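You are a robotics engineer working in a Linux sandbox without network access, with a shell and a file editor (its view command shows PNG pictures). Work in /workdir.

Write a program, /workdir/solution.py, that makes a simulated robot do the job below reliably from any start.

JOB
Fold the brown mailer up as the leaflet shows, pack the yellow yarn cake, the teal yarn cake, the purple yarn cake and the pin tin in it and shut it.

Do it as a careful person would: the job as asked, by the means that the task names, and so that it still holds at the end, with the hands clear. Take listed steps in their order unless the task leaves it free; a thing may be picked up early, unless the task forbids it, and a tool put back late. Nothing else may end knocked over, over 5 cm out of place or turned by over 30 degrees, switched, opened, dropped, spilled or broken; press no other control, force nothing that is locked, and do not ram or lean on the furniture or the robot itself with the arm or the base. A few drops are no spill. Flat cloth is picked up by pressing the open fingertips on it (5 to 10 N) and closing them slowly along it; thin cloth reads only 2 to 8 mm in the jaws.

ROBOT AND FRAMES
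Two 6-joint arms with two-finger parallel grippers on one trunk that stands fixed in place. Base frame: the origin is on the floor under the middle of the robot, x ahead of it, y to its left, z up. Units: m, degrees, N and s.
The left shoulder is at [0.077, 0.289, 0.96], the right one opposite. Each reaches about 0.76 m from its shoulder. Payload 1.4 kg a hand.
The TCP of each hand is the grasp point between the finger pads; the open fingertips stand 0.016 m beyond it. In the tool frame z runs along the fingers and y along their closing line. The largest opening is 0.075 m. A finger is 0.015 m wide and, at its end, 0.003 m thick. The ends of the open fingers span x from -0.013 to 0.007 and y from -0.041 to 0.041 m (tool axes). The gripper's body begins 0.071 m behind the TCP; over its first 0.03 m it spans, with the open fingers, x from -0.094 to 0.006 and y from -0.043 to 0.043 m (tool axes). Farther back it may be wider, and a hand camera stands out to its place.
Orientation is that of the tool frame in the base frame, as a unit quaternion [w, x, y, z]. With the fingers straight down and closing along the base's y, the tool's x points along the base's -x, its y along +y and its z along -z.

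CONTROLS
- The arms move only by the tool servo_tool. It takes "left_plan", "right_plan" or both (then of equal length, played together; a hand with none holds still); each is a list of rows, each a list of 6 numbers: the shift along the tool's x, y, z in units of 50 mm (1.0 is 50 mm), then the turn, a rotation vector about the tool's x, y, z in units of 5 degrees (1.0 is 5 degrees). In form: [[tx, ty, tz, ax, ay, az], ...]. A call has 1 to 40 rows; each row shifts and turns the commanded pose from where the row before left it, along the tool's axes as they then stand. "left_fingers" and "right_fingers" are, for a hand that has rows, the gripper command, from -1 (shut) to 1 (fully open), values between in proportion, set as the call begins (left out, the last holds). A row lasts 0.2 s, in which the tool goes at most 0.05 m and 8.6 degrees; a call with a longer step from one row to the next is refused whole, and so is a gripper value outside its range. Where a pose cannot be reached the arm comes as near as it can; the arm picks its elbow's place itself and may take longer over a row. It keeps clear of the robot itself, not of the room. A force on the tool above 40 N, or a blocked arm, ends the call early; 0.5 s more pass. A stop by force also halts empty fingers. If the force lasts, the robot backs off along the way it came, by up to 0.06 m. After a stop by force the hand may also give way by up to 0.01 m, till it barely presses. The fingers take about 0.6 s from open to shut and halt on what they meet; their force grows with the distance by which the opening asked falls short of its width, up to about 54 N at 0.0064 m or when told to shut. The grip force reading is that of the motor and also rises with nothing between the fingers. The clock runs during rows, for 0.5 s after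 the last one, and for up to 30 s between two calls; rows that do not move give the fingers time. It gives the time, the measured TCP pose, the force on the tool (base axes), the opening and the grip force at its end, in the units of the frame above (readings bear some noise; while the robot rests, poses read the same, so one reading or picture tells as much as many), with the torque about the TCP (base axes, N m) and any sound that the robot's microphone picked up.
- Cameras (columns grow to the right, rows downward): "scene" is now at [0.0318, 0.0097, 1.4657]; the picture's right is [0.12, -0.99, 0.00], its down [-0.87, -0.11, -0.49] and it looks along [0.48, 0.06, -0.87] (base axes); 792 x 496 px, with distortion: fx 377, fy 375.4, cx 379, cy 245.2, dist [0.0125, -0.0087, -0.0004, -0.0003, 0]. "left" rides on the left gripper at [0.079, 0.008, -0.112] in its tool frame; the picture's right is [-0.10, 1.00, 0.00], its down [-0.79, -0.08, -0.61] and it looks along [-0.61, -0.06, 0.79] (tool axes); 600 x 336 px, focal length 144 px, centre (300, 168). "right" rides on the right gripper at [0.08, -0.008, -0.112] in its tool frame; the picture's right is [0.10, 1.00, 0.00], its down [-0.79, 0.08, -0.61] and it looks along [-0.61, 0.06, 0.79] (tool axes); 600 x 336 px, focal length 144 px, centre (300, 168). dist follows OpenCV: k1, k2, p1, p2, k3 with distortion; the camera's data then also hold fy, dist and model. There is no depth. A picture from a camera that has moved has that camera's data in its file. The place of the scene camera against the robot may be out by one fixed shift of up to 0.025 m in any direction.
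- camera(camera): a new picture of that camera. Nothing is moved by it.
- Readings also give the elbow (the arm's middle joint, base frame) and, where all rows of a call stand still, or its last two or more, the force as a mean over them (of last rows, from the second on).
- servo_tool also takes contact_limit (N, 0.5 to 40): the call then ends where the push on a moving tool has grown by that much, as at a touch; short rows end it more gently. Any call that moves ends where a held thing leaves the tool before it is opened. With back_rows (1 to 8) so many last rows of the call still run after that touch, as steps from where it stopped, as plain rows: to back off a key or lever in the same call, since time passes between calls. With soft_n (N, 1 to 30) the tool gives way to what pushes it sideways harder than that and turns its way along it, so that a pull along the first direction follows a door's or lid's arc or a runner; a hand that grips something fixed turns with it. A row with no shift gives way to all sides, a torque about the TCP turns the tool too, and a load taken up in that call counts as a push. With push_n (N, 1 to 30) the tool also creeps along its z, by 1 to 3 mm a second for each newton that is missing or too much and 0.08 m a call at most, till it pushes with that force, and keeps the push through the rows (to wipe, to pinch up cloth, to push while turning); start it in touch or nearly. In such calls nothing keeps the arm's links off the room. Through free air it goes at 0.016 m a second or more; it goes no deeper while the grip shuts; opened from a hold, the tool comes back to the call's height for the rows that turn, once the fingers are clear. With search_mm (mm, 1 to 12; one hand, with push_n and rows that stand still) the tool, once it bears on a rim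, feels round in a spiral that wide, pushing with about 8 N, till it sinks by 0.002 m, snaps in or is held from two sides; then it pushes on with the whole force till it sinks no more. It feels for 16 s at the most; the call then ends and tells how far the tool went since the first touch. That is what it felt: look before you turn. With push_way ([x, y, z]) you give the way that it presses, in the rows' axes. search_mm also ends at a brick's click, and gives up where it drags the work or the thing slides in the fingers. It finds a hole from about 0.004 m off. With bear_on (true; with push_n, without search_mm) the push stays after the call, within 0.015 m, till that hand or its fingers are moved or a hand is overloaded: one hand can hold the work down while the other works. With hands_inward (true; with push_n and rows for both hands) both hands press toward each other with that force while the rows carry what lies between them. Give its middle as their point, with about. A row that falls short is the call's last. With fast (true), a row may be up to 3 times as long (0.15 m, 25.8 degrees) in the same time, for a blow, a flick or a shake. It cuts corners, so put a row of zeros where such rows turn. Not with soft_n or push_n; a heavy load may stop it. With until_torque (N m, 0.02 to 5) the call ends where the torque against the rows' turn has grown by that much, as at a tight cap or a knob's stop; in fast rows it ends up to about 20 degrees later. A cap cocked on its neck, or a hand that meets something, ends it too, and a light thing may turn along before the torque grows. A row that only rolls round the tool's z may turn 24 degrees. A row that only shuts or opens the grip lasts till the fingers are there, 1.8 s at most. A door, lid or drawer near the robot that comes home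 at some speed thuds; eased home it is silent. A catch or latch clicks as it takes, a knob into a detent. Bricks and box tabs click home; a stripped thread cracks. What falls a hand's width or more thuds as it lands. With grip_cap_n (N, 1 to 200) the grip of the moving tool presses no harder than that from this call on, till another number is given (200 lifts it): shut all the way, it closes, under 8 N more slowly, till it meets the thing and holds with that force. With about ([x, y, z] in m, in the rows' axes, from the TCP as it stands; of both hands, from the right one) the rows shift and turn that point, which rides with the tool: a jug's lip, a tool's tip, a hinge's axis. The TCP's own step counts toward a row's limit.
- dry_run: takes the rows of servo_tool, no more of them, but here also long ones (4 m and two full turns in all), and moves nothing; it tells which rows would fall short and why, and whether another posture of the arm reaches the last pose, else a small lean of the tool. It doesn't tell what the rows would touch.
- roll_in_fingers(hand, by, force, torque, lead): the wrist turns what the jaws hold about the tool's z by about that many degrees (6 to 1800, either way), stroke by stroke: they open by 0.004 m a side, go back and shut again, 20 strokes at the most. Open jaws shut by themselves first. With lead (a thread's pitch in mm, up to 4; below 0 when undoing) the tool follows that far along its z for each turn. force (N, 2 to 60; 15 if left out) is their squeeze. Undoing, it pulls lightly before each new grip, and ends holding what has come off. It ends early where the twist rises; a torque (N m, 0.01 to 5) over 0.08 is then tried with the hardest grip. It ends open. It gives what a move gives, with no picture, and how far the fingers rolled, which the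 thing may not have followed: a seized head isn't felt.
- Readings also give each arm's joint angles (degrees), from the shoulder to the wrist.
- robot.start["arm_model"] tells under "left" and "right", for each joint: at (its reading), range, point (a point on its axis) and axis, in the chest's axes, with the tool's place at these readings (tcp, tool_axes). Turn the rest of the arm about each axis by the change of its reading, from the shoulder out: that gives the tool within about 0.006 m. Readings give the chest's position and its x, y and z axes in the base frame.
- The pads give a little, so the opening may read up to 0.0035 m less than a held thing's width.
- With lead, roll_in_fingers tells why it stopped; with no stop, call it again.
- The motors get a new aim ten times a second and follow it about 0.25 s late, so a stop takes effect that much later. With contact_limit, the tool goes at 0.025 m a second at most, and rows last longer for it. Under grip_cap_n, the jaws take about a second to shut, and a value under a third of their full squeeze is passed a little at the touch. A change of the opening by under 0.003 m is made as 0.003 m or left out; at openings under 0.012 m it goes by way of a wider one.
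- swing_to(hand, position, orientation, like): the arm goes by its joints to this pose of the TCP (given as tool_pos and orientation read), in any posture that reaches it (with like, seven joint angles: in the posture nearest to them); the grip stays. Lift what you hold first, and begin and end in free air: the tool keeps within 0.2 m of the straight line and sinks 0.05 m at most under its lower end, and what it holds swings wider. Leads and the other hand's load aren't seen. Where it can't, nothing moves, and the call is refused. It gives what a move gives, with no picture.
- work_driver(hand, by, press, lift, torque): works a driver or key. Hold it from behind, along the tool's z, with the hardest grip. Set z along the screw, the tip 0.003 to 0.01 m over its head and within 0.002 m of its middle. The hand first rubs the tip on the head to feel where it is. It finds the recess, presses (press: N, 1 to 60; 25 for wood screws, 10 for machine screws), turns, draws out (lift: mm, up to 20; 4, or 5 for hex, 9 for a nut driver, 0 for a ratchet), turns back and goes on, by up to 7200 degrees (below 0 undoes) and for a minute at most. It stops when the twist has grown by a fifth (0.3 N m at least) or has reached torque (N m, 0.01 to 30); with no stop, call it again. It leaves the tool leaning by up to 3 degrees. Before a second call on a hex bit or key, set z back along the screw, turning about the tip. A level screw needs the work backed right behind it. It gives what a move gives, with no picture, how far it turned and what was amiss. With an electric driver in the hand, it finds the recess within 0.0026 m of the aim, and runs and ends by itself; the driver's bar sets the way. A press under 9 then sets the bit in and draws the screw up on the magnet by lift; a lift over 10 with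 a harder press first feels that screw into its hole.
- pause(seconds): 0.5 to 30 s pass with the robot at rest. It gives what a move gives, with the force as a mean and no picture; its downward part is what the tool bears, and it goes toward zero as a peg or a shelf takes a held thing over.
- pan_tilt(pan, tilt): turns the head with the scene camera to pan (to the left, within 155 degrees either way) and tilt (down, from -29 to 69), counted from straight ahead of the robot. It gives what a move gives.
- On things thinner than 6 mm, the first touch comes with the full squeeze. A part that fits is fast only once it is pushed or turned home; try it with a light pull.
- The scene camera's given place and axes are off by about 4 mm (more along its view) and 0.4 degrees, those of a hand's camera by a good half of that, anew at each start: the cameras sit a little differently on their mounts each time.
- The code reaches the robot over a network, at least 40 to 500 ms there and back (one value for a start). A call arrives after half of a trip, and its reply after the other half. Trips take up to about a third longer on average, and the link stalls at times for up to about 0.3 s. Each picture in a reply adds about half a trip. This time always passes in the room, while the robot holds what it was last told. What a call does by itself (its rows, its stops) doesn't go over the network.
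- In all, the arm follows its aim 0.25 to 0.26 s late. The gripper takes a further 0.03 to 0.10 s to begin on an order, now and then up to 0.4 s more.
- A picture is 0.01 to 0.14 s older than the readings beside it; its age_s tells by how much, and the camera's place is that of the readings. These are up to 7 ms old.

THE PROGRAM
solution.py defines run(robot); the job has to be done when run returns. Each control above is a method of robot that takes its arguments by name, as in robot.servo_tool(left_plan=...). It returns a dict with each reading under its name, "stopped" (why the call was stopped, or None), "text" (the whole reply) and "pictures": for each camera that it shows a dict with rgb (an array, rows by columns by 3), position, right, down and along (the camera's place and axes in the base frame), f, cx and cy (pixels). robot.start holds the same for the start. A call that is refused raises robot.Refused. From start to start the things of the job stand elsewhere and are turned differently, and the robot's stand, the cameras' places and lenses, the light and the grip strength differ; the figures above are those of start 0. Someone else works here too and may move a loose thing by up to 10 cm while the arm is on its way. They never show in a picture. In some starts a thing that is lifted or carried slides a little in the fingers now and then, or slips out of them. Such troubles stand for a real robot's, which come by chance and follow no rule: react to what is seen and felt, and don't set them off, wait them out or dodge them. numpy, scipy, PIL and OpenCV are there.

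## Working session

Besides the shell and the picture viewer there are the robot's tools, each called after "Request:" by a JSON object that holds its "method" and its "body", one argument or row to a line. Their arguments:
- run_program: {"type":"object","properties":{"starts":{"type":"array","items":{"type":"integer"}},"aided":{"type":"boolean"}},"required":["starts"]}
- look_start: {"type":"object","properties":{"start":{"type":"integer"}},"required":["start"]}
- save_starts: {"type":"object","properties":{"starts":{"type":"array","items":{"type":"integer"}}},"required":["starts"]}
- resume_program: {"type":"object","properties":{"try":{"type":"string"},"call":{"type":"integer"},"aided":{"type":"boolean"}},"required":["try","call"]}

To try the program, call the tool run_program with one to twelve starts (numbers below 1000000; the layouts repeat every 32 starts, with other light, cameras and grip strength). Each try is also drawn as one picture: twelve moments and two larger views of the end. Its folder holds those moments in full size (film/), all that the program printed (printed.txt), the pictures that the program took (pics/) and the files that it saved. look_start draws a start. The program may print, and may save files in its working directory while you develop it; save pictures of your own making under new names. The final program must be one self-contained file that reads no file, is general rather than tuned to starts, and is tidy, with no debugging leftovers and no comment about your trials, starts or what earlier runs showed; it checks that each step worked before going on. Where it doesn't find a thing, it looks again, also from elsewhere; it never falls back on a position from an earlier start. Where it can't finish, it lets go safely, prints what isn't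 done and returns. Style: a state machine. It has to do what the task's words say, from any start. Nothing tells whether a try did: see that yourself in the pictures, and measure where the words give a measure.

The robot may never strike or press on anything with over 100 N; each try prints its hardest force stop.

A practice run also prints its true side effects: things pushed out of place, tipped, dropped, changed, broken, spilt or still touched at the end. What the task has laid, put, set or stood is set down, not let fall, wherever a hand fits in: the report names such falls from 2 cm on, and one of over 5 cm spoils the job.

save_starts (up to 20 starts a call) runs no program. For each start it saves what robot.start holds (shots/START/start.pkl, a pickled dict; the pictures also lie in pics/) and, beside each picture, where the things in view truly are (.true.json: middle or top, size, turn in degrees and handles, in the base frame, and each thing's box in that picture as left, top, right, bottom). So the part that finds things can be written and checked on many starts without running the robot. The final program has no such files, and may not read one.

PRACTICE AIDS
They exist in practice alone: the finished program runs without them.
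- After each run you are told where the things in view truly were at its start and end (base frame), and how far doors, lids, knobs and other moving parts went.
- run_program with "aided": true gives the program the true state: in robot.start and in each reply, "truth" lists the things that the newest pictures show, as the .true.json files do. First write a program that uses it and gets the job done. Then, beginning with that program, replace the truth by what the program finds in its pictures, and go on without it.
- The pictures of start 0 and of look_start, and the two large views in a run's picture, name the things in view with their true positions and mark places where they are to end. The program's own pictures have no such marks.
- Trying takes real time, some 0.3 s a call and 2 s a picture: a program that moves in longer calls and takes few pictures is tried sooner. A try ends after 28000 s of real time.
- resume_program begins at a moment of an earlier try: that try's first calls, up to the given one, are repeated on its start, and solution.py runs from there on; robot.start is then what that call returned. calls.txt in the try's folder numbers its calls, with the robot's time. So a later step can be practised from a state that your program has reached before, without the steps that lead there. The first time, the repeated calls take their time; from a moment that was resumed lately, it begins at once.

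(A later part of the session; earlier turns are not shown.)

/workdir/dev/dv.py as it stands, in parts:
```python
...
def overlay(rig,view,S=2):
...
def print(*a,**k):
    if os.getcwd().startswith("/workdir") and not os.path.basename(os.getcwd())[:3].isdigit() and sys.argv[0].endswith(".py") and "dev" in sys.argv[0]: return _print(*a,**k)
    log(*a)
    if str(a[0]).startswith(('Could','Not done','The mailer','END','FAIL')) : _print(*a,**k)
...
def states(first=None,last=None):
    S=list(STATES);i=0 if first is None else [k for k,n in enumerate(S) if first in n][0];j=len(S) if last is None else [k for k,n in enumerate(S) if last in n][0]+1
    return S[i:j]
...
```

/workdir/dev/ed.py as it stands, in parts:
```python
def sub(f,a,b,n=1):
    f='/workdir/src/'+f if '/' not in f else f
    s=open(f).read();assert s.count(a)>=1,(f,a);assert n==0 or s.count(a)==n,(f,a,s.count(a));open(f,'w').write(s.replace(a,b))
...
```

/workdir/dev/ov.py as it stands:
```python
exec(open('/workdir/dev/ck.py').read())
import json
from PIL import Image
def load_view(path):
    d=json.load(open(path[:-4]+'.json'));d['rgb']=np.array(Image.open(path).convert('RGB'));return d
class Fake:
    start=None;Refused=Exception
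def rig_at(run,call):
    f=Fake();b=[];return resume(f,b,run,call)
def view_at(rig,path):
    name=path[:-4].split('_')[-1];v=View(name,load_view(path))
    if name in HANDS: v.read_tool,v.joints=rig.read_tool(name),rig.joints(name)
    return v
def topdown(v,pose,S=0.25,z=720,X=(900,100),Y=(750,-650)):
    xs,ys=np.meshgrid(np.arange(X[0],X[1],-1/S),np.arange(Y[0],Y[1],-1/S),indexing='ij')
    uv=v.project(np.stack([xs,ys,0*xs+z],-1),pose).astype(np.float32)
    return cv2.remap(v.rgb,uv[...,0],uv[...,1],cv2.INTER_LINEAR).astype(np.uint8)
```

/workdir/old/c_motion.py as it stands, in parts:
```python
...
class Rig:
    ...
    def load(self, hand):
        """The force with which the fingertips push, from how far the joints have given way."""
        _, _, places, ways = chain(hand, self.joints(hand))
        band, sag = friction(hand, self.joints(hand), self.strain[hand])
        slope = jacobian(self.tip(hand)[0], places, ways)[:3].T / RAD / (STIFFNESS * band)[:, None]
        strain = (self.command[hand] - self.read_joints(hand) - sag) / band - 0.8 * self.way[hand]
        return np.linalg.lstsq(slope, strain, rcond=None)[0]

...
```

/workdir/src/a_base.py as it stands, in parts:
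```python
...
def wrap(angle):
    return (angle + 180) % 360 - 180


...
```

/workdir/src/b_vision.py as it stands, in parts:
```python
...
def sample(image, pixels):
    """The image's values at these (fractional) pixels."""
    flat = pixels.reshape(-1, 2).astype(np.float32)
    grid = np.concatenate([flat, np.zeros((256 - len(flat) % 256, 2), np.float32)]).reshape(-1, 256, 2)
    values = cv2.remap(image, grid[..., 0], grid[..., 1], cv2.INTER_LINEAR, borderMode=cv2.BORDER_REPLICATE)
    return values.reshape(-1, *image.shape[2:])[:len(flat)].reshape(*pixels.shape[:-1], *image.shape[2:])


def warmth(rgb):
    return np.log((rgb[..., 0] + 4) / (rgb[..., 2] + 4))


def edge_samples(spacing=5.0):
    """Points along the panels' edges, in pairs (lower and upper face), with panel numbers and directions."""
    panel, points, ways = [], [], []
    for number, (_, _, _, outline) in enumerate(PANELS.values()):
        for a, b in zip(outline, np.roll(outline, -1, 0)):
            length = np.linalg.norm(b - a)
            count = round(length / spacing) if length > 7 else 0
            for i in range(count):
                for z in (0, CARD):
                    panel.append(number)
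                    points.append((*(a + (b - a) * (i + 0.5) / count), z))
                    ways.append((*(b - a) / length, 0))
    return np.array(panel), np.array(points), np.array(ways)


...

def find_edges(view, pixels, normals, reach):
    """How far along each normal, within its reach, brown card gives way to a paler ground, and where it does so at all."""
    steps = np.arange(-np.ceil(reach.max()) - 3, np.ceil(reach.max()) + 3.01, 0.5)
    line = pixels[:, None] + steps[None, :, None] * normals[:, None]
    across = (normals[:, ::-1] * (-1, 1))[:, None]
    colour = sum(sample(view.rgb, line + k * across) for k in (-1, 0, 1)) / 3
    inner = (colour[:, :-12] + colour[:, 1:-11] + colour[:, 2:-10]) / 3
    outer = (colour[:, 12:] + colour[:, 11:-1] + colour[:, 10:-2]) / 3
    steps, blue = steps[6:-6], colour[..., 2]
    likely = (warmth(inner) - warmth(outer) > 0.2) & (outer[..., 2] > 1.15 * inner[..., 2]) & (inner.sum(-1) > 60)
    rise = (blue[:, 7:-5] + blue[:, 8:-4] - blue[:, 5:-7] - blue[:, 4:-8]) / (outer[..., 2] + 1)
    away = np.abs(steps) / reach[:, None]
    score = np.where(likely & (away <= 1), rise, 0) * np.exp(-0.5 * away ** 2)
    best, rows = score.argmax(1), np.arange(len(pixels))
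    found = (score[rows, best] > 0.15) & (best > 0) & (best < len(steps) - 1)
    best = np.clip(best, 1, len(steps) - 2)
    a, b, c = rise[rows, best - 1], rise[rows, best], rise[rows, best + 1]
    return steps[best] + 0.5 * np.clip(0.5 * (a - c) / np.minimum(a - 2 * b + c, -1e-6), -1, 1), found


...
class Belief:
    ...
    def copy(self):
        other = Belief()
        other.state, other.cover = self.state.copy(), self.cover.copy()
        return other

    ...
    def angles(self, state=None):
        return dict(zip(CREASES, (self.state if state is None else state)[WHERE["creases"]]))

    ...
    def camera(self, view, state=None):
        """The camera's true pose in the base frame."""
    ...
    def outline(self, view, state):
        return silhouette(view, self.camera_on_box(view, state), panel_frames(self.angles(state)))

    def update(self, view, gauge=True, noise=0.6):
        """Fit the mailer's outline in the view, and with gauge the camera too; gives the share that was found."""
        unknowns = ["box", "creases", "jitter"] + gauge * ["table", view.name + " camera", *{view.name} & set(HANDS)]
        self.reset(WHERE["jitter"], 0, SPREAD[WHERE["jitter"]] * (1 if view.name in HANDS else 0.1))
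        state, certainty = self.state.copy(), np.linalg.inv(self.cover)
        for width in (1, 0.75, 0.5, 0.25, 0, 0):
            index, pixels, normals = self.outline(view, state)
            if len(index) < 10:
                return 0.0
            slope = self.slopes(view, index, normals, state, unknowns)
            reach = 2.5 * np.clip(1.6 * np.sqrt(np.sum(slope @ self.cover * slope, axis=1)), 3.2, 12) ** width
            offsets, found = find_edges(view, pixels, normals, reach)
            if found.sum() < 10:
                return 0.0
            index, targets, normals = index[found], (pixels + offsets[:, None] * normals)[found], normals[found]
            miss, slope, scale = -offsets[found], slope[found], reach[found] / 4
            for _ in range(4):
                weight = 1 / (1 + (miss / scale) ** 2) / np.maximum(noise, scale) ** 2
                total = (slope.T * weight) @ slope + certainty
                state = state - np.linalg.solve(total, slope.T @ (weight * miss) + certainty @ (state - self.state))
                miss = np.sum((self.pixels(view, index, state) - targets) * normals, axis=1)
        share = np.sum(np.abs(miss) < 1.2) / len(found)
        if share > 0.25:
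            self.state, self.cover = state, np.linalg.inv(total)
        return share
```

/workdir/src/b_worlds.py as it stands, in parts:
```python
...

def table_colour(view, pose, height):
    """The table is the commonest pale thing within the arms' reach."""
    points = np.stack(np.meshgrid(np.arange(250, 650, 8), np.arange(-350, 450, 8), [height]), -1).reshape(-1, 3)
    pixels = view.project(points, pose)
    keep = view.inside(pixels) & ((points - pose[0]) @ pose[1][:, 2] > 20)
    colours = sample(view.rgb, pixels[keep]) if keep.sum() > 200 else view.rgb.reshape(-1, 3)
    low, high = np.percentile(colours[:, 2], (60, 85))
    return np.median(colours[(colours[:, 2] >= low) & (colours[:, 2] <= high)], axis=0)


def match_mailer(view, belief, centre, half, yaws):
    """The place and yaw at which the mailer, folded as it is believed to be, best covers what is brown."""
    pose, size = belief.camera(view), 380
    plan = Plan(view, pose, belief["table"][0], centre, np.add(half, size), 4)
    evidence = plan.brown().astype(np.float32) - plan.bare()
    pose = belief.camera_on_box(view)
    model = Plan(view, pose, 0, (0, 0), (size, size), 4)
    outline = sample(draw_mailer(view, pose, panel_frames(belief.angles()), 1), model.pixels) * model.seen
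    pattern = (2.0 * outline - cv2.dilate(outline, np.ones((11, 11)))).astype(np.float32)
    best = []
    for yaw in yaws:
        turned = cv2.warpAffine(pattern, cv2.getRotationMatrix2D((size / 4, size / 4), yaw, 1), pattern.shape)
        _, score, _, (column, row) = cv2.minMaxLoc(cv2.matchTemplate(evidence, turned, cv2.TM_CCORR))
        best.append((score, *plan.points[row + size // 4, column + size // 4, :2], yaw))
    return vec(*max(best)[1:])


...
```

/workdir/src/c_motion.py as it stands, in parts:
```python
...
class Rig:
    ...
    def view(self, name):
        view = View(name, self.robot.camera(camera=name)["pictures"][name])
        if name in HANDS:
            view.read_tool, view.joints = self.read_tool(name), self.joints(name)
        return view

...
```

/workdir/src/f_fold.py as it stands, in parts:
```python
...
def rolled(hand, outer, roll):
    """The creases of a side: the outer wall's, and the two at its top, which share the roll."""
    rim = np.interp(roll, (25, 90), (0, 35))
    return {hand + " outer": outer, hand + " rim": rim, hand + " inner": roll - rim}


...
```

View /workdir/dev/m.png

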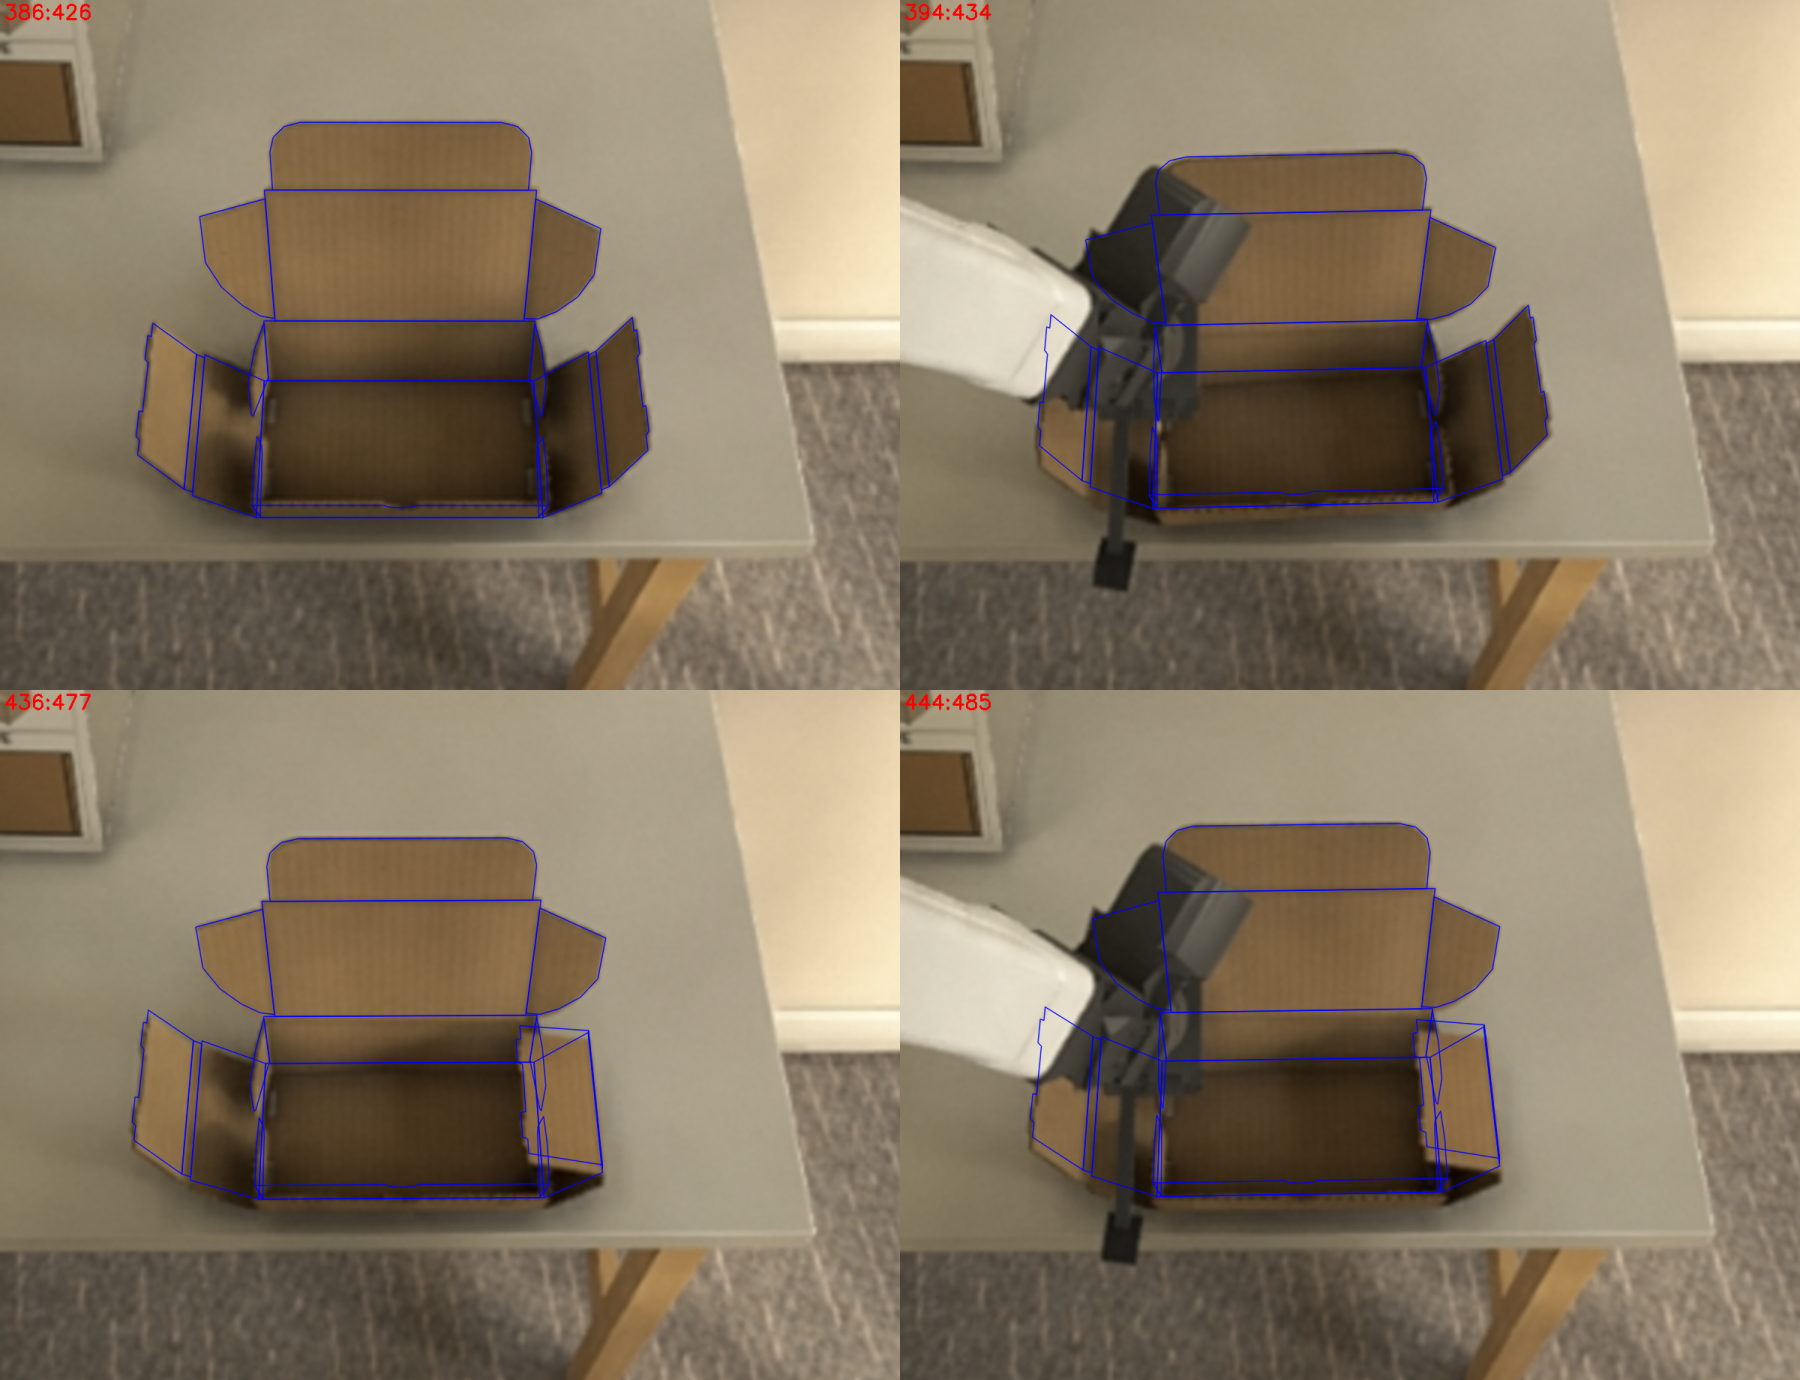

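```bash
cd /workdir; sed -n '380,396p' runs/122_start159/calls.txt | cut -c1-150; ls -d runs/1* | tr '\n' ' '; cat > dev/t15.py <<'E'
import re,glob,sys,numpy as np
for f in sorted(glob.glob('runs/*/log.txt')):
    n=int(f.split('/')[1][:3])
    if n<int(sys.argv[1]): continue
    L=open(f).read().split('\n');E=[];st='';on=False
    for l in L:
        if '>>' in l: st=l.split('>> ')[1];on=on or not ('find' in st or 'gauge' in st)
        m=re.match(r'\s+\[(\d+)\] box\[.*?\] e\[(.*?)\]',l)
        if m and on: E.append((int(m[1]),st,np.array(m[2].split(),float)))
    if len(E)<5: continue
    med=np.median([e[2] for e in E],0)
    bad=[f'{c}:{s[:14]}:{np.round(e-med,1)}' for c,s,e in E if np.any(np.abs(e-med)>(3,3,1.5))]
    print(f.split('/')[1],len(E),*bad)
E
python3 dev/t15.py 85
```

```text
380 859.1 s servo_tool
381 860.1 s servo_tool
382 861.5 s servo_tool
383 862.8 s servo_tool
384 865.3 s servo_tool
385 869.4 s servo_tool
386 869.4 s camera
387 873.5 s servo_tool
388 875.7 s servo_tool
389 876.7 s servo_tool
390 877.6 s servo_tool
391 878.6 s servo_tool
392 880.8 s servo_tool
393 882.4 s servo_tool
394 882.4 s camera
395 885.7 s servo_tool
396 887.5 s servo_tool
runs/100_start12 runs/101_start12 runs/102_start12 runs/103_start65 runs/103_start66 runs/103_start70 runs/104_start65 runs/105_start65 runs/106_start65 runs/107_start65 runs/108_start65 runs/109_start65 runs/110_start66 runs/111_start100 runs/111_start111 runs/112_start100 runs/112_start109 runs/112_start111 runs/112_start96 runs/113_start111 runs/114_start111 runs/115_start111 runs/116_start111 runs/117_start111 runs/118_start111 runs/119_start111 runs/120_start111 runs/121_start111 runs/122_start128 runs/122_start132 runs/122_start149 runs/122_start159 092_start12 59 32:read the table:[-6.1  0.1 -0.2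] 33:read the table:[-6.1  0.1 -0.2] 44:read the table:[-6.1  0.1 -0.2] 55:read the table:[-6.1  0.1 -0.2] 65:read the table:[-6.1  0.1 -0.2] 76:read the table:[-6.1  0.1 -0.2] 85:read the table:[-4.3  0.2  0.2]
095_start12 18
096_start12 20
098_start12 12
099_start12 10 868:shut the lid:[-21.9   1.    0.1] 882:shut the lid:[-20.4  -2.4   0. ]
101_start12 9
103_start65 31 235:crease the fro:[-3.8 -0.4  0.4] 236:crease the fro:[-3.6 -0.5  0.4] 244:fold the right:[-4.4 -1.   0. ] 260:fold the right:[-3.6 -0.5  0.4] 261:fold the right:[-3.6 -0.8  0.5] 267:fold the left :[-3.9 -0.6  0.2] 283:fold the left :[-3.4  0.3  0.8] 307:fold the left :[ 8.7 -8.1 -0.2] 308:fold the left :[ 9.  -9.1  0.3] 320:fold the left :[10.2 -8.   0.9] 329:fold the left :[ 9.4 -4.4  2.3]
103_start66 5
103_start70 35
110_start66 56
112_start100 26
112_start109 63
112_start111 71
112_start96 62 303:raise the left:[-3.7  0.  -0.7] 499:pack the fourt:[-4.8 -0.2 -0.3] 500:pack the fourt:[-4.9 -0.2 -0.4]
116_start111 15
118_start111 12
119_start111 13
120_start111 35
121_start111 11
122_start128 58 249:fold the right:[ 4.5  0.9 -0.7]
122_start132 58
122_start149 7
122_start159 40 206:raise the back:[ 4.6 -1.3 -0. ] 207:raise the back:[ 4.8 -1.2 -0. ] 305:fold the right:[3.5 0.2 0. ] 394:roll the right:[ 8.6  3.4 -1.9] 436:roll the right:[ 8.3 -0.6  0.1] 444:roll the right:[10.4  0.2  0.7]
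```

```bash
cd /workdir; cat > dev/looks.py <<'E'
exec(open('/workdir/dev/ov.py').read())
import re,functools
@functools.lru_cache(2)
def snaps(run): return pickle.load(open(f'/workdir/runs/{run}/states.pkl','rb'))
def rig_from(run,call):
    n,T,ang,d,b=pickle.loads(snaps(run)[call]);f=Fake();f.start=d['reading'];rig=Rig(f);rig.__dict__.update(d);rig.belief.__dict__.update(b);return rig
def cases(run):
    L=open(f'runs/{run}/log.txt').read().split('\n');S=snaps(run)
    cams=[int(l.split()[0]) for l in open(f'runs/{run}/calls.txt') if l.split()[-1]=='camera']
    pics=sorted([p for p in glob.glob(f'runs/{run}/pics/*.png') if not os.path.basename(p).startswith('000')],key=lambda p:int(os.path.basename(p).split('_')[0]))
    if len(cams)!=len(pics): print(run,'mismatch',len(cams),len(pics));return []
    pic=dict(zip(cams,pics));st='';on=False;E=[];first=False
    for l in L:
        if '>>' in l: st=l.split('>> ')[1];on=on or not ('find' in st or 'gauge' in st);first=True
        m=re.match(r'\s+\[(\d+)\] box\[(.*?)\] e\[(.*?)\]',l)
        if not(m and on): continue
        n=int(m[1])
        if n-1 not in S or n not in pic or n not in S: continue
        r=rig_from(run,n-1);held=[h for h in HANDS if r.push[h].any()];g=({},);sp=10
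        h='left' if 'left' in st else 'right'
        if held:
            sp=2
            if 'ears' in st or 'raise the' in st: g=({'front':87},)
            elif 'roll the right' in st: g=({'back':78,'left back ear':90},)
        elif first:
            first=False
            if "lid's edge" in st: g=({'right wing':15},);sp=2.5
            elif 'front edge' in st: g=[{'front':a} for a in (25,0)]
            elif 'edge' in st: g=({h+' inner':19},);sp=2.5
            elif 'back wall' in st: g=[{'back':a} for a in (75,50,25,0)]
            elif 'front wall' in st: g=[{'front':a} for a in (80,50,25)]
            elif 'ears' in st: g=[{h+' back ear':a} for a in (82,40,0)]
            elif 'raise the' in st: g=[{h+' outer':a} for a in (47,20,0)]
            elif 'roll' in st:
                sq={"front","back",*(f"{h} {name}" for name in ("front ear","back ear","outer","rim","inner"))}
                g=[dict.fromkeys(sq-r.locked,90),rolled(h,60,100),rolled(h,48,24)];sp=6
            elif 'wing' in st: g=[{h+' wing':a} for a in (91,60,20)]
            elif 'tuck flap' in st: g=[{'lid':0,'tuck':a} for a in (62,35,5)]
            elif 'tuck the' in st or 'shut' in st: continue
        elif 'tuck' in st or 'shut' in st: continue
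        T=pickle.loads(S[n])[1]['brown mailer']
        E.append(dict(run=run,n=n,st=st,pic=pic[n],g=tuple(g),sp=sp,held=bool(held),truth=vec(T['centre'][0]*1000,T['centre'][1]*1000,wrap(T['yaw']+90)),tilt=T['tilt'],e=np.array(m[3].split(),float)))
    med=np.median([e['e'] for e in E],0)
    for e in E: e['truth']=e['truth']+med;e['e']=e['e']-med
    return E
def redo(c,off=(0,0,0)):
    r=rig_from(c['run'],c['n']-1);v=view_at(r,c['pic']);r.belief.state[WHERE['box']]+=off
    globals()['glances']=lambda rig:iter([v])
    try: _look(r,*c['g'],spread=c['sp'])
    except Failure: return r,v,vec(99,99,99)
    e=r.belief['box']-c['truth'];e[2]=wrap(e[2]);return r,v,e
RUNS=['112_start96','112_start109','112_start111','112_start100','122_start128','122_start132','122_start149','122_start159','103_start65','103_start70']
def allcases():
    if os.path.exists('dev/cases.pkl'): return pickle.load(open('dev/cases.pkl','rb'))
    C=[c for run in RUNS for c in cases(run)];pickle.dump(C,open('dev/cases.pkl','wb'));return C
E
cat > dev/t16.py <<'E'
exec(open('/workdir/dev/looks.py').read())
C=allcases();print(len(C))
t=time.time()
for c in C:
    if c['run']=='122_start159':
        r,v,e=redo(c);print(c['n'],c['st'],c['e'],e)
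print(time.time()-t)
E
python3 dev/t16.py
```

```text
430
136 lift the lid's edge [ 0.6 -0.2 -0.1] [ 0.6 -0.2 -0.1]
137 lift the lid's edge [ 0.5 -0.2 -0.1] [ 0.5 -0.2 -0.1]
148 lift the lid's edge [ 0.2  0.1 -0.1] [ 0.2  0.1 -0.1]
149 lift the lid's edge [ 0.2  0.1 -0.1] [ 0.2  0.2 -0.1]
162 lift the right edge [ 0.3  0.5 -0.1] [ 0.3  0.5 -0.1]
163 lift the right edge [ 0.2  0.4 -0. ] [ 0.2  0.5 -0. ]
176 lift the left edge [ 0.   0.1 -0.1] [-0.   0.1 -0.1]
177 lift the left edge [ 0.   0.1 -0.1] [-0.   0.2 -0.1]
189 lift the front edge [ 0.  -0.3  0.3] [ 0.  -0.3  0.3]
190 lift the front edge [ 0.1 -0.3  0.3] [ 0.1 -0.2  0.3]
206 raise the back wall [ 4.6 -1.3 -0. ] [ 4.6 -1.2 -0. ]
207 raise the back wall [ 4.8 -1.2 -0. ] [ 4.8 -1.2 -0. ]
216 raise the back wall [-0.1  0.6  0.2] [-0.1  0.6  0.2]
232 raise the back wall [ 0.2  0.6 -0.4] [ 0.2  0.6 -0.4]
233 raise the back wall [ 0.1  0.5 -0.4] [ 0.1  0.6 -0.4]
242 raise the back wall [-0.2 -0.2 -0. ] [-0.2 -0.2 -0. ]
264 raise the front wall [-1.7  0.1  0.6] [-1.7  0.1  0.6]
265 raise the front wall [-1.8  0.   0.7] [-1.8  0.1  0.7]
271 fold the right ears in [-0.7 -1.   0.6] [-0.7 -0.9  0.6]
289 fold the right ears in [-1.  -0.1 -0. ] [-1.  -0.1 -0. ]
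290 fold the right ears in [-0.8 -0.2 -0.1] [-0.8 -0.1 -0.1]
305 fold the right ears in [3.5 0.2 0. ] [3.5 0.2 0. ]
311 fold the left ears in [-0.8  0.2  0.7] [-0.8  0.2  0.7]
329 fold the left ears in [-0.9  0.3  0.3] [-0.9  0.4  0.3]
330 fold the left ears in [-0.8  0.3  0.3] [-0.8  0.3  0.3]
338 raise the left wall [-0.3  0.   0.2] [-0.3  0.1  0.2]
351 raise the left wall [-0.9 -0.3  0.8] [-0.9 -0.2  0.8]
352 raise the left wall [-0.8 -0.2  0.7] [-0.8 -0.1  0.7]
358 raise the right wall [-0.7 -1.   0.4] [-0.7 -0.9  0.4]
371 raise the right wall [-0.3 -0.2  0.4] [-0.3 -0.1  0.4]
372 raise the right wall [ 0.  -0.1  0.4] [ 0.  -0.1  0.4]
386 raise the right wall [-0.5  0.3 -0.3] [-0.5  0.3 -0.3]
394 roll the right wall over [ 8.6  3.3 -1.9] [ 8.6  3.3 -1.9]
423 roll the right wall over [-0.8 -0.4  0. ] [-0.8 -0.3  0. ]
424 roll the right wall over [-0.7 -0.3 -0. ] [-0.7 -0.3 -0. ]
436 roll the right wall over [ 8.3 -0.6  0.1] [ 8.3 -0.6  0.1]
444 roll the right wall over [10.4  0.2  0.7] [10.4  0.3  0.7]
473 roll the right wall over [ 1.5 -0.2 -0.2] [ 1.5 -0.1 -0.2]
474 roll the right wall over [ 1.4 -0.1 -0.2] [ 1.4 -0.  -0.2]
482 roll the right wall over [-0.4  1.8 -0.2] [-0.4  1.8 -0.2]
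12.3770112991333
```

```bash
cd /workdir; cat > dev/t17.py <<'E'
exec(open('/workdir/dev/looks.py').read())
C=allcases()
def stats(c):
    r,v,e=redo(c);b=r.belief
    idx,px,nm=b.outline(v,b.state);off,found=find_edges(v,px,nm,np.full(len(px),2.5))
    tw=warmth(table_colour(v,b.camera(v),720));tc=table_colour(v,b.camera(v),720)
    o=sample(v.rgb,px+nm*(off[:,None]+2.5));i=sample(v.rgb,px+nm*(off[:,None]-2.5))
    pn=np.array(list(PANELS))[EDGE_PANEL[idx]];fr=(pn=='front')|(pn=='floor')
    q=lambda a:np.round(np.percentile(a,(5,50,95)),2) if len(a) else None
    np.set_printoptions(precision=2)
    print(c['run'][-3:],c['n'],np.round(e[0],1),'tw%.2f'%tw,'rest',found[~fr].sum(),(~fr).sum(),'o',q(warmth(o)[found&~fr]-tw),'i',q(warmth(i)[found&~fr]-tw),'front',(found&fr).sum(),fr.sum(),'o',q(warmth(o)[found&fr]-tw),'i',q(warmth(i)[found&fr]-tw),'lo',q(o[found&fr][:,2]/tc[2]))
for c in C:
    if c['run']=='122_start159' and c['n'] in (305,386,394,436,444,372): stats(c)
for c in C[::22]: stats(c)
E
python3 dev/t17.py
```

```text
159 305 3.5 tw0.26 rest 252 260 o [-0.06 -0.02  0.15] i [0.31 0.36 0.49] front 117 117 o [-0.02  0.18  0.35] i [0.32 0.52 0.61] lo [0.35 0.39 0.76]
159 372 0.0 tw0.27 rest 227 239 o [-0.07 -0.04  0.06] i [0.26 0.36 0.48] front 76 76 o [-0.06  0.02  0.05] i [0.34 0.42 0.46] lo [0.48 0.52 0.73]
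159 386 -0.5 tw0.27 rest 223 241 o [-0.07 -0.03  0.06] i [0.26 0.36 0.53] front 56 81 o [-0.04  0.02  0.24] i [0.32 0.39 0.54] lo [0.39 0.52 0.75]
159 394 8.6 tw0.24 rest 142 240 o [-0.04 -0.02  0.07] i [0.32 0.39 0.56] front 69 79 o [0.28 0.41 0.46] i [0.51 0.67 0.81] lo [0.31 0.36 0.4 ]
159 436 8.3 tw0.26 rest 253 279 o [-0.05 -0.03  0.07] i [0.29 0.38 0.49] front 75 80 o [0.28 0.37 0.43] i [0.56 0.63 0.83] lo [0.33 0.39 0.5 ]
159 444 10.4 tw0.22 rest 165 280 o [-0.02 -0.    0.07] i [0.33 0.41 0.44] front 77 79 o [0.32 0.43 0.48] i [0.62 0.68 0.89] lo [0.29 0.33 0.39]
t96 122 1.3 tw0.17 rest 253 253 o [-0.02 -0.01  0.06] i [0.35 0.39 0.44] front 36 37 o [-0.02  0.02  0.06] i [0.38 0.43 0.46] lo [0.44 0.52 0.64]
t96 294 -2.0 tw0.18 rest 233 246 o [-0.03  0.    0.06] i [0.29 0.34 0.44] front 81 81 o [0.04 0.07 0.09] i [0.34 0.38 0.42] lo [0.42 0.45 0.6 ]
t96 483 0.2 tw0.17 rest 210 211 o [-0.02  0.01  0.09] i [0.29 0.36 0.43] front 78 79 o [0.02 0.05 0.09] i [0.4  0.42 0.47] lo [0.37 0.42 0.55]
109 187 0.4 tw0.12 rest 251 252 o [-0.03 -0.01  0.05] i [0.32 0.38 0.42] front 31 36 o [-0.05 -0.02  0.01] i [0.29 0.33 0.36] lo [0.41 0.49 0.6 ]
109 358 -0.8 tw0.12 rest 218 242 o [-0.04 -0.01  0.06] i [0.29 0.37 0.47] front 80 80 o [-0.04 -0.01  0.05] i [0.35 0.42 0.47] lo [0.38 0.5  0.69]
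109 561 0.2 tw0.11 rest 182 203 o [-0.02  0.02  0.09] i [0.31 0.38 0.46] front 66 66 o [-0.02  0.01  0.07] i [0.37 0.41 0.46] lo [0.35 0.45 0.64]
111 208 -0.5 tw0.19 rest 249 252 o [-0.02 -0.    0.11] i [0.34 0.4  0.43] front 36 36 o [-0.02  0.03  0.05] i [0.32 0.37 0.41] lo [0.24 0.3  0.47]
111 391 -0.7 tw0.20 rest 210 212 o [-0.02  0.    0.11] i [0.31 0.39 0.48] front 73 73 o [-0.02  0.02  0.1 ] i [0.43 0.48 0.52] lo [0.31 0.44 0.71]
111 624 0.1 tw0.19 rest 170 170 o [-0.02  0.    0.12] i [0.31 0.42 0.57] front 77 77 o [-0.02 -0.01  0.07] i [0.46 0.49 0.52] lo [0.35 0.63 0.72]
100 292 -0.4 tw0.20 rest 248 248 o [-0.03 -0.    0.05] i [0.35 0.39 0.45] front 37 37 o [0.04 0.07 0.14] i [0.4  0.45 0.49] lo [0.45 0.57 0.66]
128 215 -0.3 tw0.20 rest 184 245 o [-0.06 -0.03  0.03] i [0.29 0.35 0.4 ] front 71 78 o [-0.05 -0.02  0.04] i [0.24 0.38 0.44] lo [0.45 0.53 0.66]
128 421 0.1 tw0.18 rest 196 196 o [-0.03  0.    0.08] i [0.31 0.37 0.45] front 78 78 o [-0.03 -0.    0.06] i [0.33 0.42 0.47] lo [0.42 0.49 0.67]
132 141 0.2 tw0.17 rest 251 251 o [-0.01 -0.    0.08] i [0.36 0.4  0.45] front 36 37 o [0.01 0.05 0.06] i [0.37 0.41 0.47] lo [0.68 0.7  0.96]
132 329 -0.4 tw0.19 rest 234 241 o [-0.03 -0.01  0.1 ] i [0.3  0.37 0.5 ] front 74 74 o [-0.02 -0.01  0.06] i [0.42 0.47 0.51] lo [0.33 0.45 0.82]
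132 571 0.1 tw0.18 rest 195 196 o [-0.02  0.    0.1 ] i [0.34 0.39 0.46] front 77 77 o [-0.01  0.    0.05] i [0.44 0.48 0.51] lo [0.31 0.49 0.62]
159 176 -0.0 tw0.25 rest 247 252 o [-0.04 -0.03  0.05] i [0.3  0.37 0.41] front 36 36 o [0.03 0.04 0.05] i [0.35 0.37 0.42] lo [0.71 0.77 0.9 ]
159 358 -0.7 tw0.24 rest 178 243 o [-0.04 -0.02  0.09] i [0.3  0.38 0.44] front 64 78 o [-0.04 -0.    0.07] i [0.25 0.44 0.47] lo [0.46 0.52 0.71]
t65 182 -0.1 tw0.22 rest 247 250 o [-0.02  0.01  0.05] i [0.33 0.42 0.49] front 33 36 o [-0.01  0.04  0.1 ] i [0.29 0.36 0.44] lo [0.2  0.24 0.31]
t70 150 1.0 tw0.21 rest 250 251 o [-0.03 -0.01  0.05] i [0.31 0.39 0.43] front 35 36 o [-0.02  0.01  0.05] i [0.2  0.27 0.34] lo [0.39 0.45 0.56]
t70 312 -1.3 tw0.23 rest 163 246 o [-0.05  0.02  0.07] i [0.27 0.34 0.43] front 72 77 o [-0.03  0.    0.04] i [0.2  0.34 0.39] lo [0.43 0.46 0.61]
```

```bash
cd /workdir; cat > dev/t18.py <<'E'
exec(open('/workdir/dev/looks.py').read())
C=[c for c in allcases() if not('edge' in c['st'] and c['n']%3) and not('pack' in c['st'] and c['n']%2)]
C=[c for i,c in enumerate(C) if (i==0 or C[i-1]['n']!=c['n']-1)]
k=int(sys.argv[1]);rng=np.random.default_rng(1);bad=[];E=[];t=time.time()
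for i,c in enumerate(C):
    off=rng.normal(size=3)*(5,4,1.5)
    if i%2!=k: continue
    for o in (0*off,off):
        r,v,e=redo(c,o);E.append(e)
        if np.any(np.abs(e)>(3,3,1.8)): bad.append(f"{c['run'][-3:]}:{c['n']}:{c['st'][:15]}{'H'*c['held']} o{np.round(o)} e{e}")
E=np.array(E);print(len(E),len(bad),np.median(np.abs(E),0),np.percentile(np.abs(E),90,axis=0),round(time.time()-t));print('\n'.join(bad))
E
export OMP_NUM_THREADS=1; (python3 dev/t18.py 0 > /tmp/a0 & python3 dev/t18.py 1 > /tmp/a1; wait; cat /tmp/a0 /tmp/a1)
```

```text
250 16 [0.5 0.3 0.2] [1.7 0.6 0.5] 91
t96:500:pack the fourth o[ 0.  0. -0.] e[-4.7 -0.2 -0.4]
t96:500:pack the fourth o[ 1.  3. -2.] e[-4.7 -0.3 -0.4]
159:206:raise the back  o[-0. -0. -0.] e[ 4.6 -1.2 -0. ]
159:206:raise the back  o[-9. -5. -0.] e[ 4.6 -1.2 -0. ]
159:444:roll the right H o[-0.  0. -0.] e[10.4  0.3  0.7]
159:444:roll the right H o[-2.  7. -3.] e[10.4  0.6  0.6]
t65:235:crease the fron o[-0. -0.  0.] e[-3.8 -0.4  0.4]
t65:235:crease the fron o[-1. -8.  0.] e[-3.8 -0.5  0.4]
t65:260:fold the right  o[0. 0. 0.] e[-3.6 -0.5  0.4]
t65:260:fold the right  o[9. 0. 2.] e[-3.1 -0.6  0.4]
t65:283:fold the left e o[-0. -0.  0.] e[-3.4  0.3  0.8]
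t65:283:fold the left e o[-2. -6.  1.] e[-3.4 -0.3  0.9]
t65:307:fold the left e o[-0.  0. -0.] e[ 8.7 -8.1 -0.2]
t65:307:fold the left e o[-4.  3. -1.] e[99. 99. 99.]
t65:329:fold the left e o[ 0.  0. -0.] e[10.3 -4.3  1.8]
t65:329:fold the left e o[ 1.  6. -1.] e[ 9.9 -3.9  1.9]
248 16 [0.4 0.3 0.2] [2.  0.6 0.6] 84
t96:303:raise the left H o[-0.  0.  0.] e[-3.5  0.  -0.7]
t96:303:raise the left H o[-2.  1.  0.] e[-3.5  0.1 -0.7]
128:249:fold the right  o[ 0. -0.  0.] e[ 4.5  0.9 -0.7]
128:249:fold the right  o[ 8. -0.  1.] e[ 4.6  0.9 -0.7]
159:305:fold the right  o[ 0.  0. -0.] e[3.5 0.2 0. ]
159:305:fold the right  o[ 6.  1. -2.] e[ 3.6  0.2 -0. ]
159:394:roll the right H o[ 0. -0. -0.] e[ 8.6  3.3 -1.9]
159:394:roll the right H o[ 4. -1. -1.] e[ 9.2  3.4 -1.9]
159:436:roll the right  o[ 0.  0. -0.] e[ 8.3 -0.6  0.1]
159:436:roll the right  o[14.  7. -0.] e[ 8.4 -0.5  0.1]
t65:244:fold the right H o[-0. -0.  0.] e[-4.4 -1.   0. ]
t65:244:fold the right H o[-4. -8.  0.] e[-4.4 -1.2  0.1]
t65:267:fold the left eH o[-0. -0.  0.] e[-3.9 -0.6  0.2]
t65:267:fold the left eH o[-0. -9.  1.] e[-3.7 -1.2  0.5]
t65:320:fold the left e o[ 0. -0.  0.] e[10.2 -8.   0.9]
t65:320:fold the left e o[ 3. -4.  2.] e[10.7 -5.4  1.8]
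```

```bash
cd /workdir; python3 - <<'E'
exec(open('/workdir/dev/ed.py').read())
sub('src/b_vision.py','''def find_edges(view, pixels, normals, reach):
    """How far along each normal, within its reach, brown card gives way to a paler ground, and where it does so at all."""''','''def find_edges(view, pixels, normals, reach, warmest):
    """How far along each normal, within its reach, brown card gives way to a paler ground, and where it does so at all."""''')
sub('src/b_vision.py','''    likely = (warmth(inner) - warmth(outer) > 0.2) & (outer[..., 2] > 1.15 * inner[..., 2]) & (inner.sum(-1) > 60)
''','''    likely = ((warmth(outer) < np.minimum(warmth(inner) - 0.2, warmest))
              & (outer[..., 2] > 1.15 * inner[..., 2]) & (inner.sum(-1) > 60))
''')
sub('src/b_vision.py','''        state, certainty = self.state.copy(), np.linalg.inv(self.cover)
''','''        state, certainty = self.state.copy(), np.linalg.inv(self.cover)
        warmest = np.inf if view.name in HANDS else warmth(table_colour(view, self.camera(view), self["table"][0])) + 0.2
''')
sub('src/b_vision.py','find_edges(view, pixels, normals, reach)\n            if','find_edges(view, pixels, normals, reach, warmest)\n            if')
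s=open('src/b_worlds.py').read();i=s.index('def table_colour');j=s.index('def match_mailer');f=s[i:j];open('src/b_worlds.py','w').write(s[:i]+s[j:])
sub('src/b_vision.py','def edge_samples(',f+'def edge_samples(')
E
cat dev/ed.py; export OMP_NUM_THREADS=1; (python3 dev/t18.py 0 > /tmp/a0 & python3 dev/t18.py 1 > /tmp/a1; wait; cat /tmp/a0 /tmp/a1)
```

```text
def sub(f,a,b,n=1):
    f='/workdir/src/'+f if '/' not in f else f
    s=open(f).read();assert s.count(a)>=1,(f,a);assert n==0 or s.count(a)==n,(f,a,s.count(a));open(f,'w').write(s.replace(a,b))
def between(f,a,b,new):
    f='/workdir/src/'+f if '/' not in f else f
    s=open(f).read();i=s.index(a);j=s.index(b,i) if b else len(s);open(f,'w').write(s[:i]+new+s[j:])
250 14 [0.5 0.3 0.2] [1.6 0.6 0.5] 92
t96:500:pack the fourth o[ 0.  0. -0.] e[-4.7 -0.2 -0.3]
t96:500:pack the fourth o[ 1.  3. -2.] e[-4.7 -0.2 -0.4]
159:206:raise the back  o[-0. -0. -0.] e[ 4.6 -1.2 -0. ]
159:206:raise the back  o[-9. -5. -0.] e[ 4.6 -1.3 -0. ]
t65:235:crease the fron o[-0. -0.  0.] e[-3.8 -0.4  0.4]
t65:235:crease the fron o[-1. -8.  0.] e[-3.8 -0.5  0.4]
t65:260:fold the right  o[0. 0. 0.] e[-3.6 -0.5  0.4]
t65:260:fold the right  o[9. 0. 2.] e[-3.4 -1.1  0.7]
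t65:283:fold the left e o[-0. -0.  0.] e[-3.4  0.3  0.7]
t65:283:fold the left e o[-2. -6.  1.] e[-3.4 -0.3  0.9]
t65:307:fold the left e o[-0.  0. -0.] e[ 8.4 -7.9 -0.2]
t65:307:fold the left e o[-4.  3. -1.] e[99. 99. 99.]
t65:329:fold the left e o[ 0.  0. -0.] e[10.2 -4.3  1.8]
t65:329:fold the left e o[ 1.  6. -1.] e[ 9.8 -3.8  2. ]
248 10 [0.4 0.3 0.2] [1.7 0.6 0.6] 85
t96:303:raise the left H o[-0.  0.  0.] e[-3.5  0.  -0.7]
t96:303:raise the left H o[-2.  1.  0.] e[-3.5  0.1 -0.7]
159:305:fold the right  o[ 0.  0. -0.] e[ 3.1  0.6 -0.2]
159:305:fold the right  o[ 6.  1. -2.] e[ 3.1  0.5 -0.2]
t65:244:fold the right H o[-0. -0.  0.] e[-4.4 -1.   0. ]
t65:244:fold the right H o[-4. -8.  0.] e[-4.4 -1.2  0.1]
t65:267:fold the left eH o[-0. -0.  0.] e[-3.9 -0.6  0.2]
t65:267:fold the left eH o[-0. -9.  1.] e[-3.9 -1.2  0.5]
t65:320:fold the left e o[ 0. -0.  0.] e[10.4 -7.7  1.1]
t65:320:fold the left e o[ 3. -4.  2.] e[10.7 -5.4  1.8]
```

```bash
cd /workdir; cat > dev/t19.py <<'E'
exec(open('/workdir/dev/looks.py').read())
ims=[]
for a in sys.argv[1:]:
    c=[c for c in allcases() if c['run'].endswith(a.split(':')[0]) and c['n']==int(a.split(':')[1])][0]
    r,v,e=redo(c);print(a,e,c['tilt'],{k:round(x) for k,x in r.belief.angles().items() if abs(x)>3})
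    im=overlay(r,v,4)[400:1400,1000:2200]
    cv2.putText(im,a,(5,25),0,0.9,(255,0,0),2);ims.append(cv2.resize(im,None,fx=.7,fy=.7,interpolation=cv2.INTER_AREA))
while len(ims)%2: ims.append(0*ims[0])
Image.fromarray(np.vstack([np.hstack(ims[i:i+2]) for i in range(0,len(ims),2)])).save('dev/m.png')
E
python3 dev/t19.py t96:500 159:206 t96:303 159:305
```

```text
t96:500 [-4.7 -0.2 -0.3] 0 {'front': 90, 'back': 90, 'left outer': 90, 'left rim': 90, 'left inner': 90, 'left front ear': 90, 'left back ear': 90, 'left wing': -4, 'right outer': 90, 'right rim': 90, 'right inner': 90, 'right front ear': 90, 'right back ear': 90, 'right wing': 4}
159:206 [ 4.6 -1.2 -0. ] 9 {'front': 38, 'back': -5, 'lid': 5, 'left inner': 16, 'right outer': 6, 'right inner': 18, 'right front ear': 5, 'right back ear': -3, 'right wing': 13}
t96:303 [-3.5  0.  -0.7] 0 {'front': 87, 'back': 66, 'left outer': 6, 'left inner': 18, 'left front ear': 90, 'left back ear': 84, 'right outer': 9, 'right inner': 20, 'right front ear': 90, 'right back ear': 88, 'right wing': 15}
159:305 [ 3.1  0.6 -0.2] 0 {'front': 69, 'back': 71, 'tuck': -3, 'left inner': 16, 'left front ear': -5, 'left back ear': 3, 'right inner': 17, 'right front ear': 90, 'right back ear': 84, 'right wing': 16}
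```

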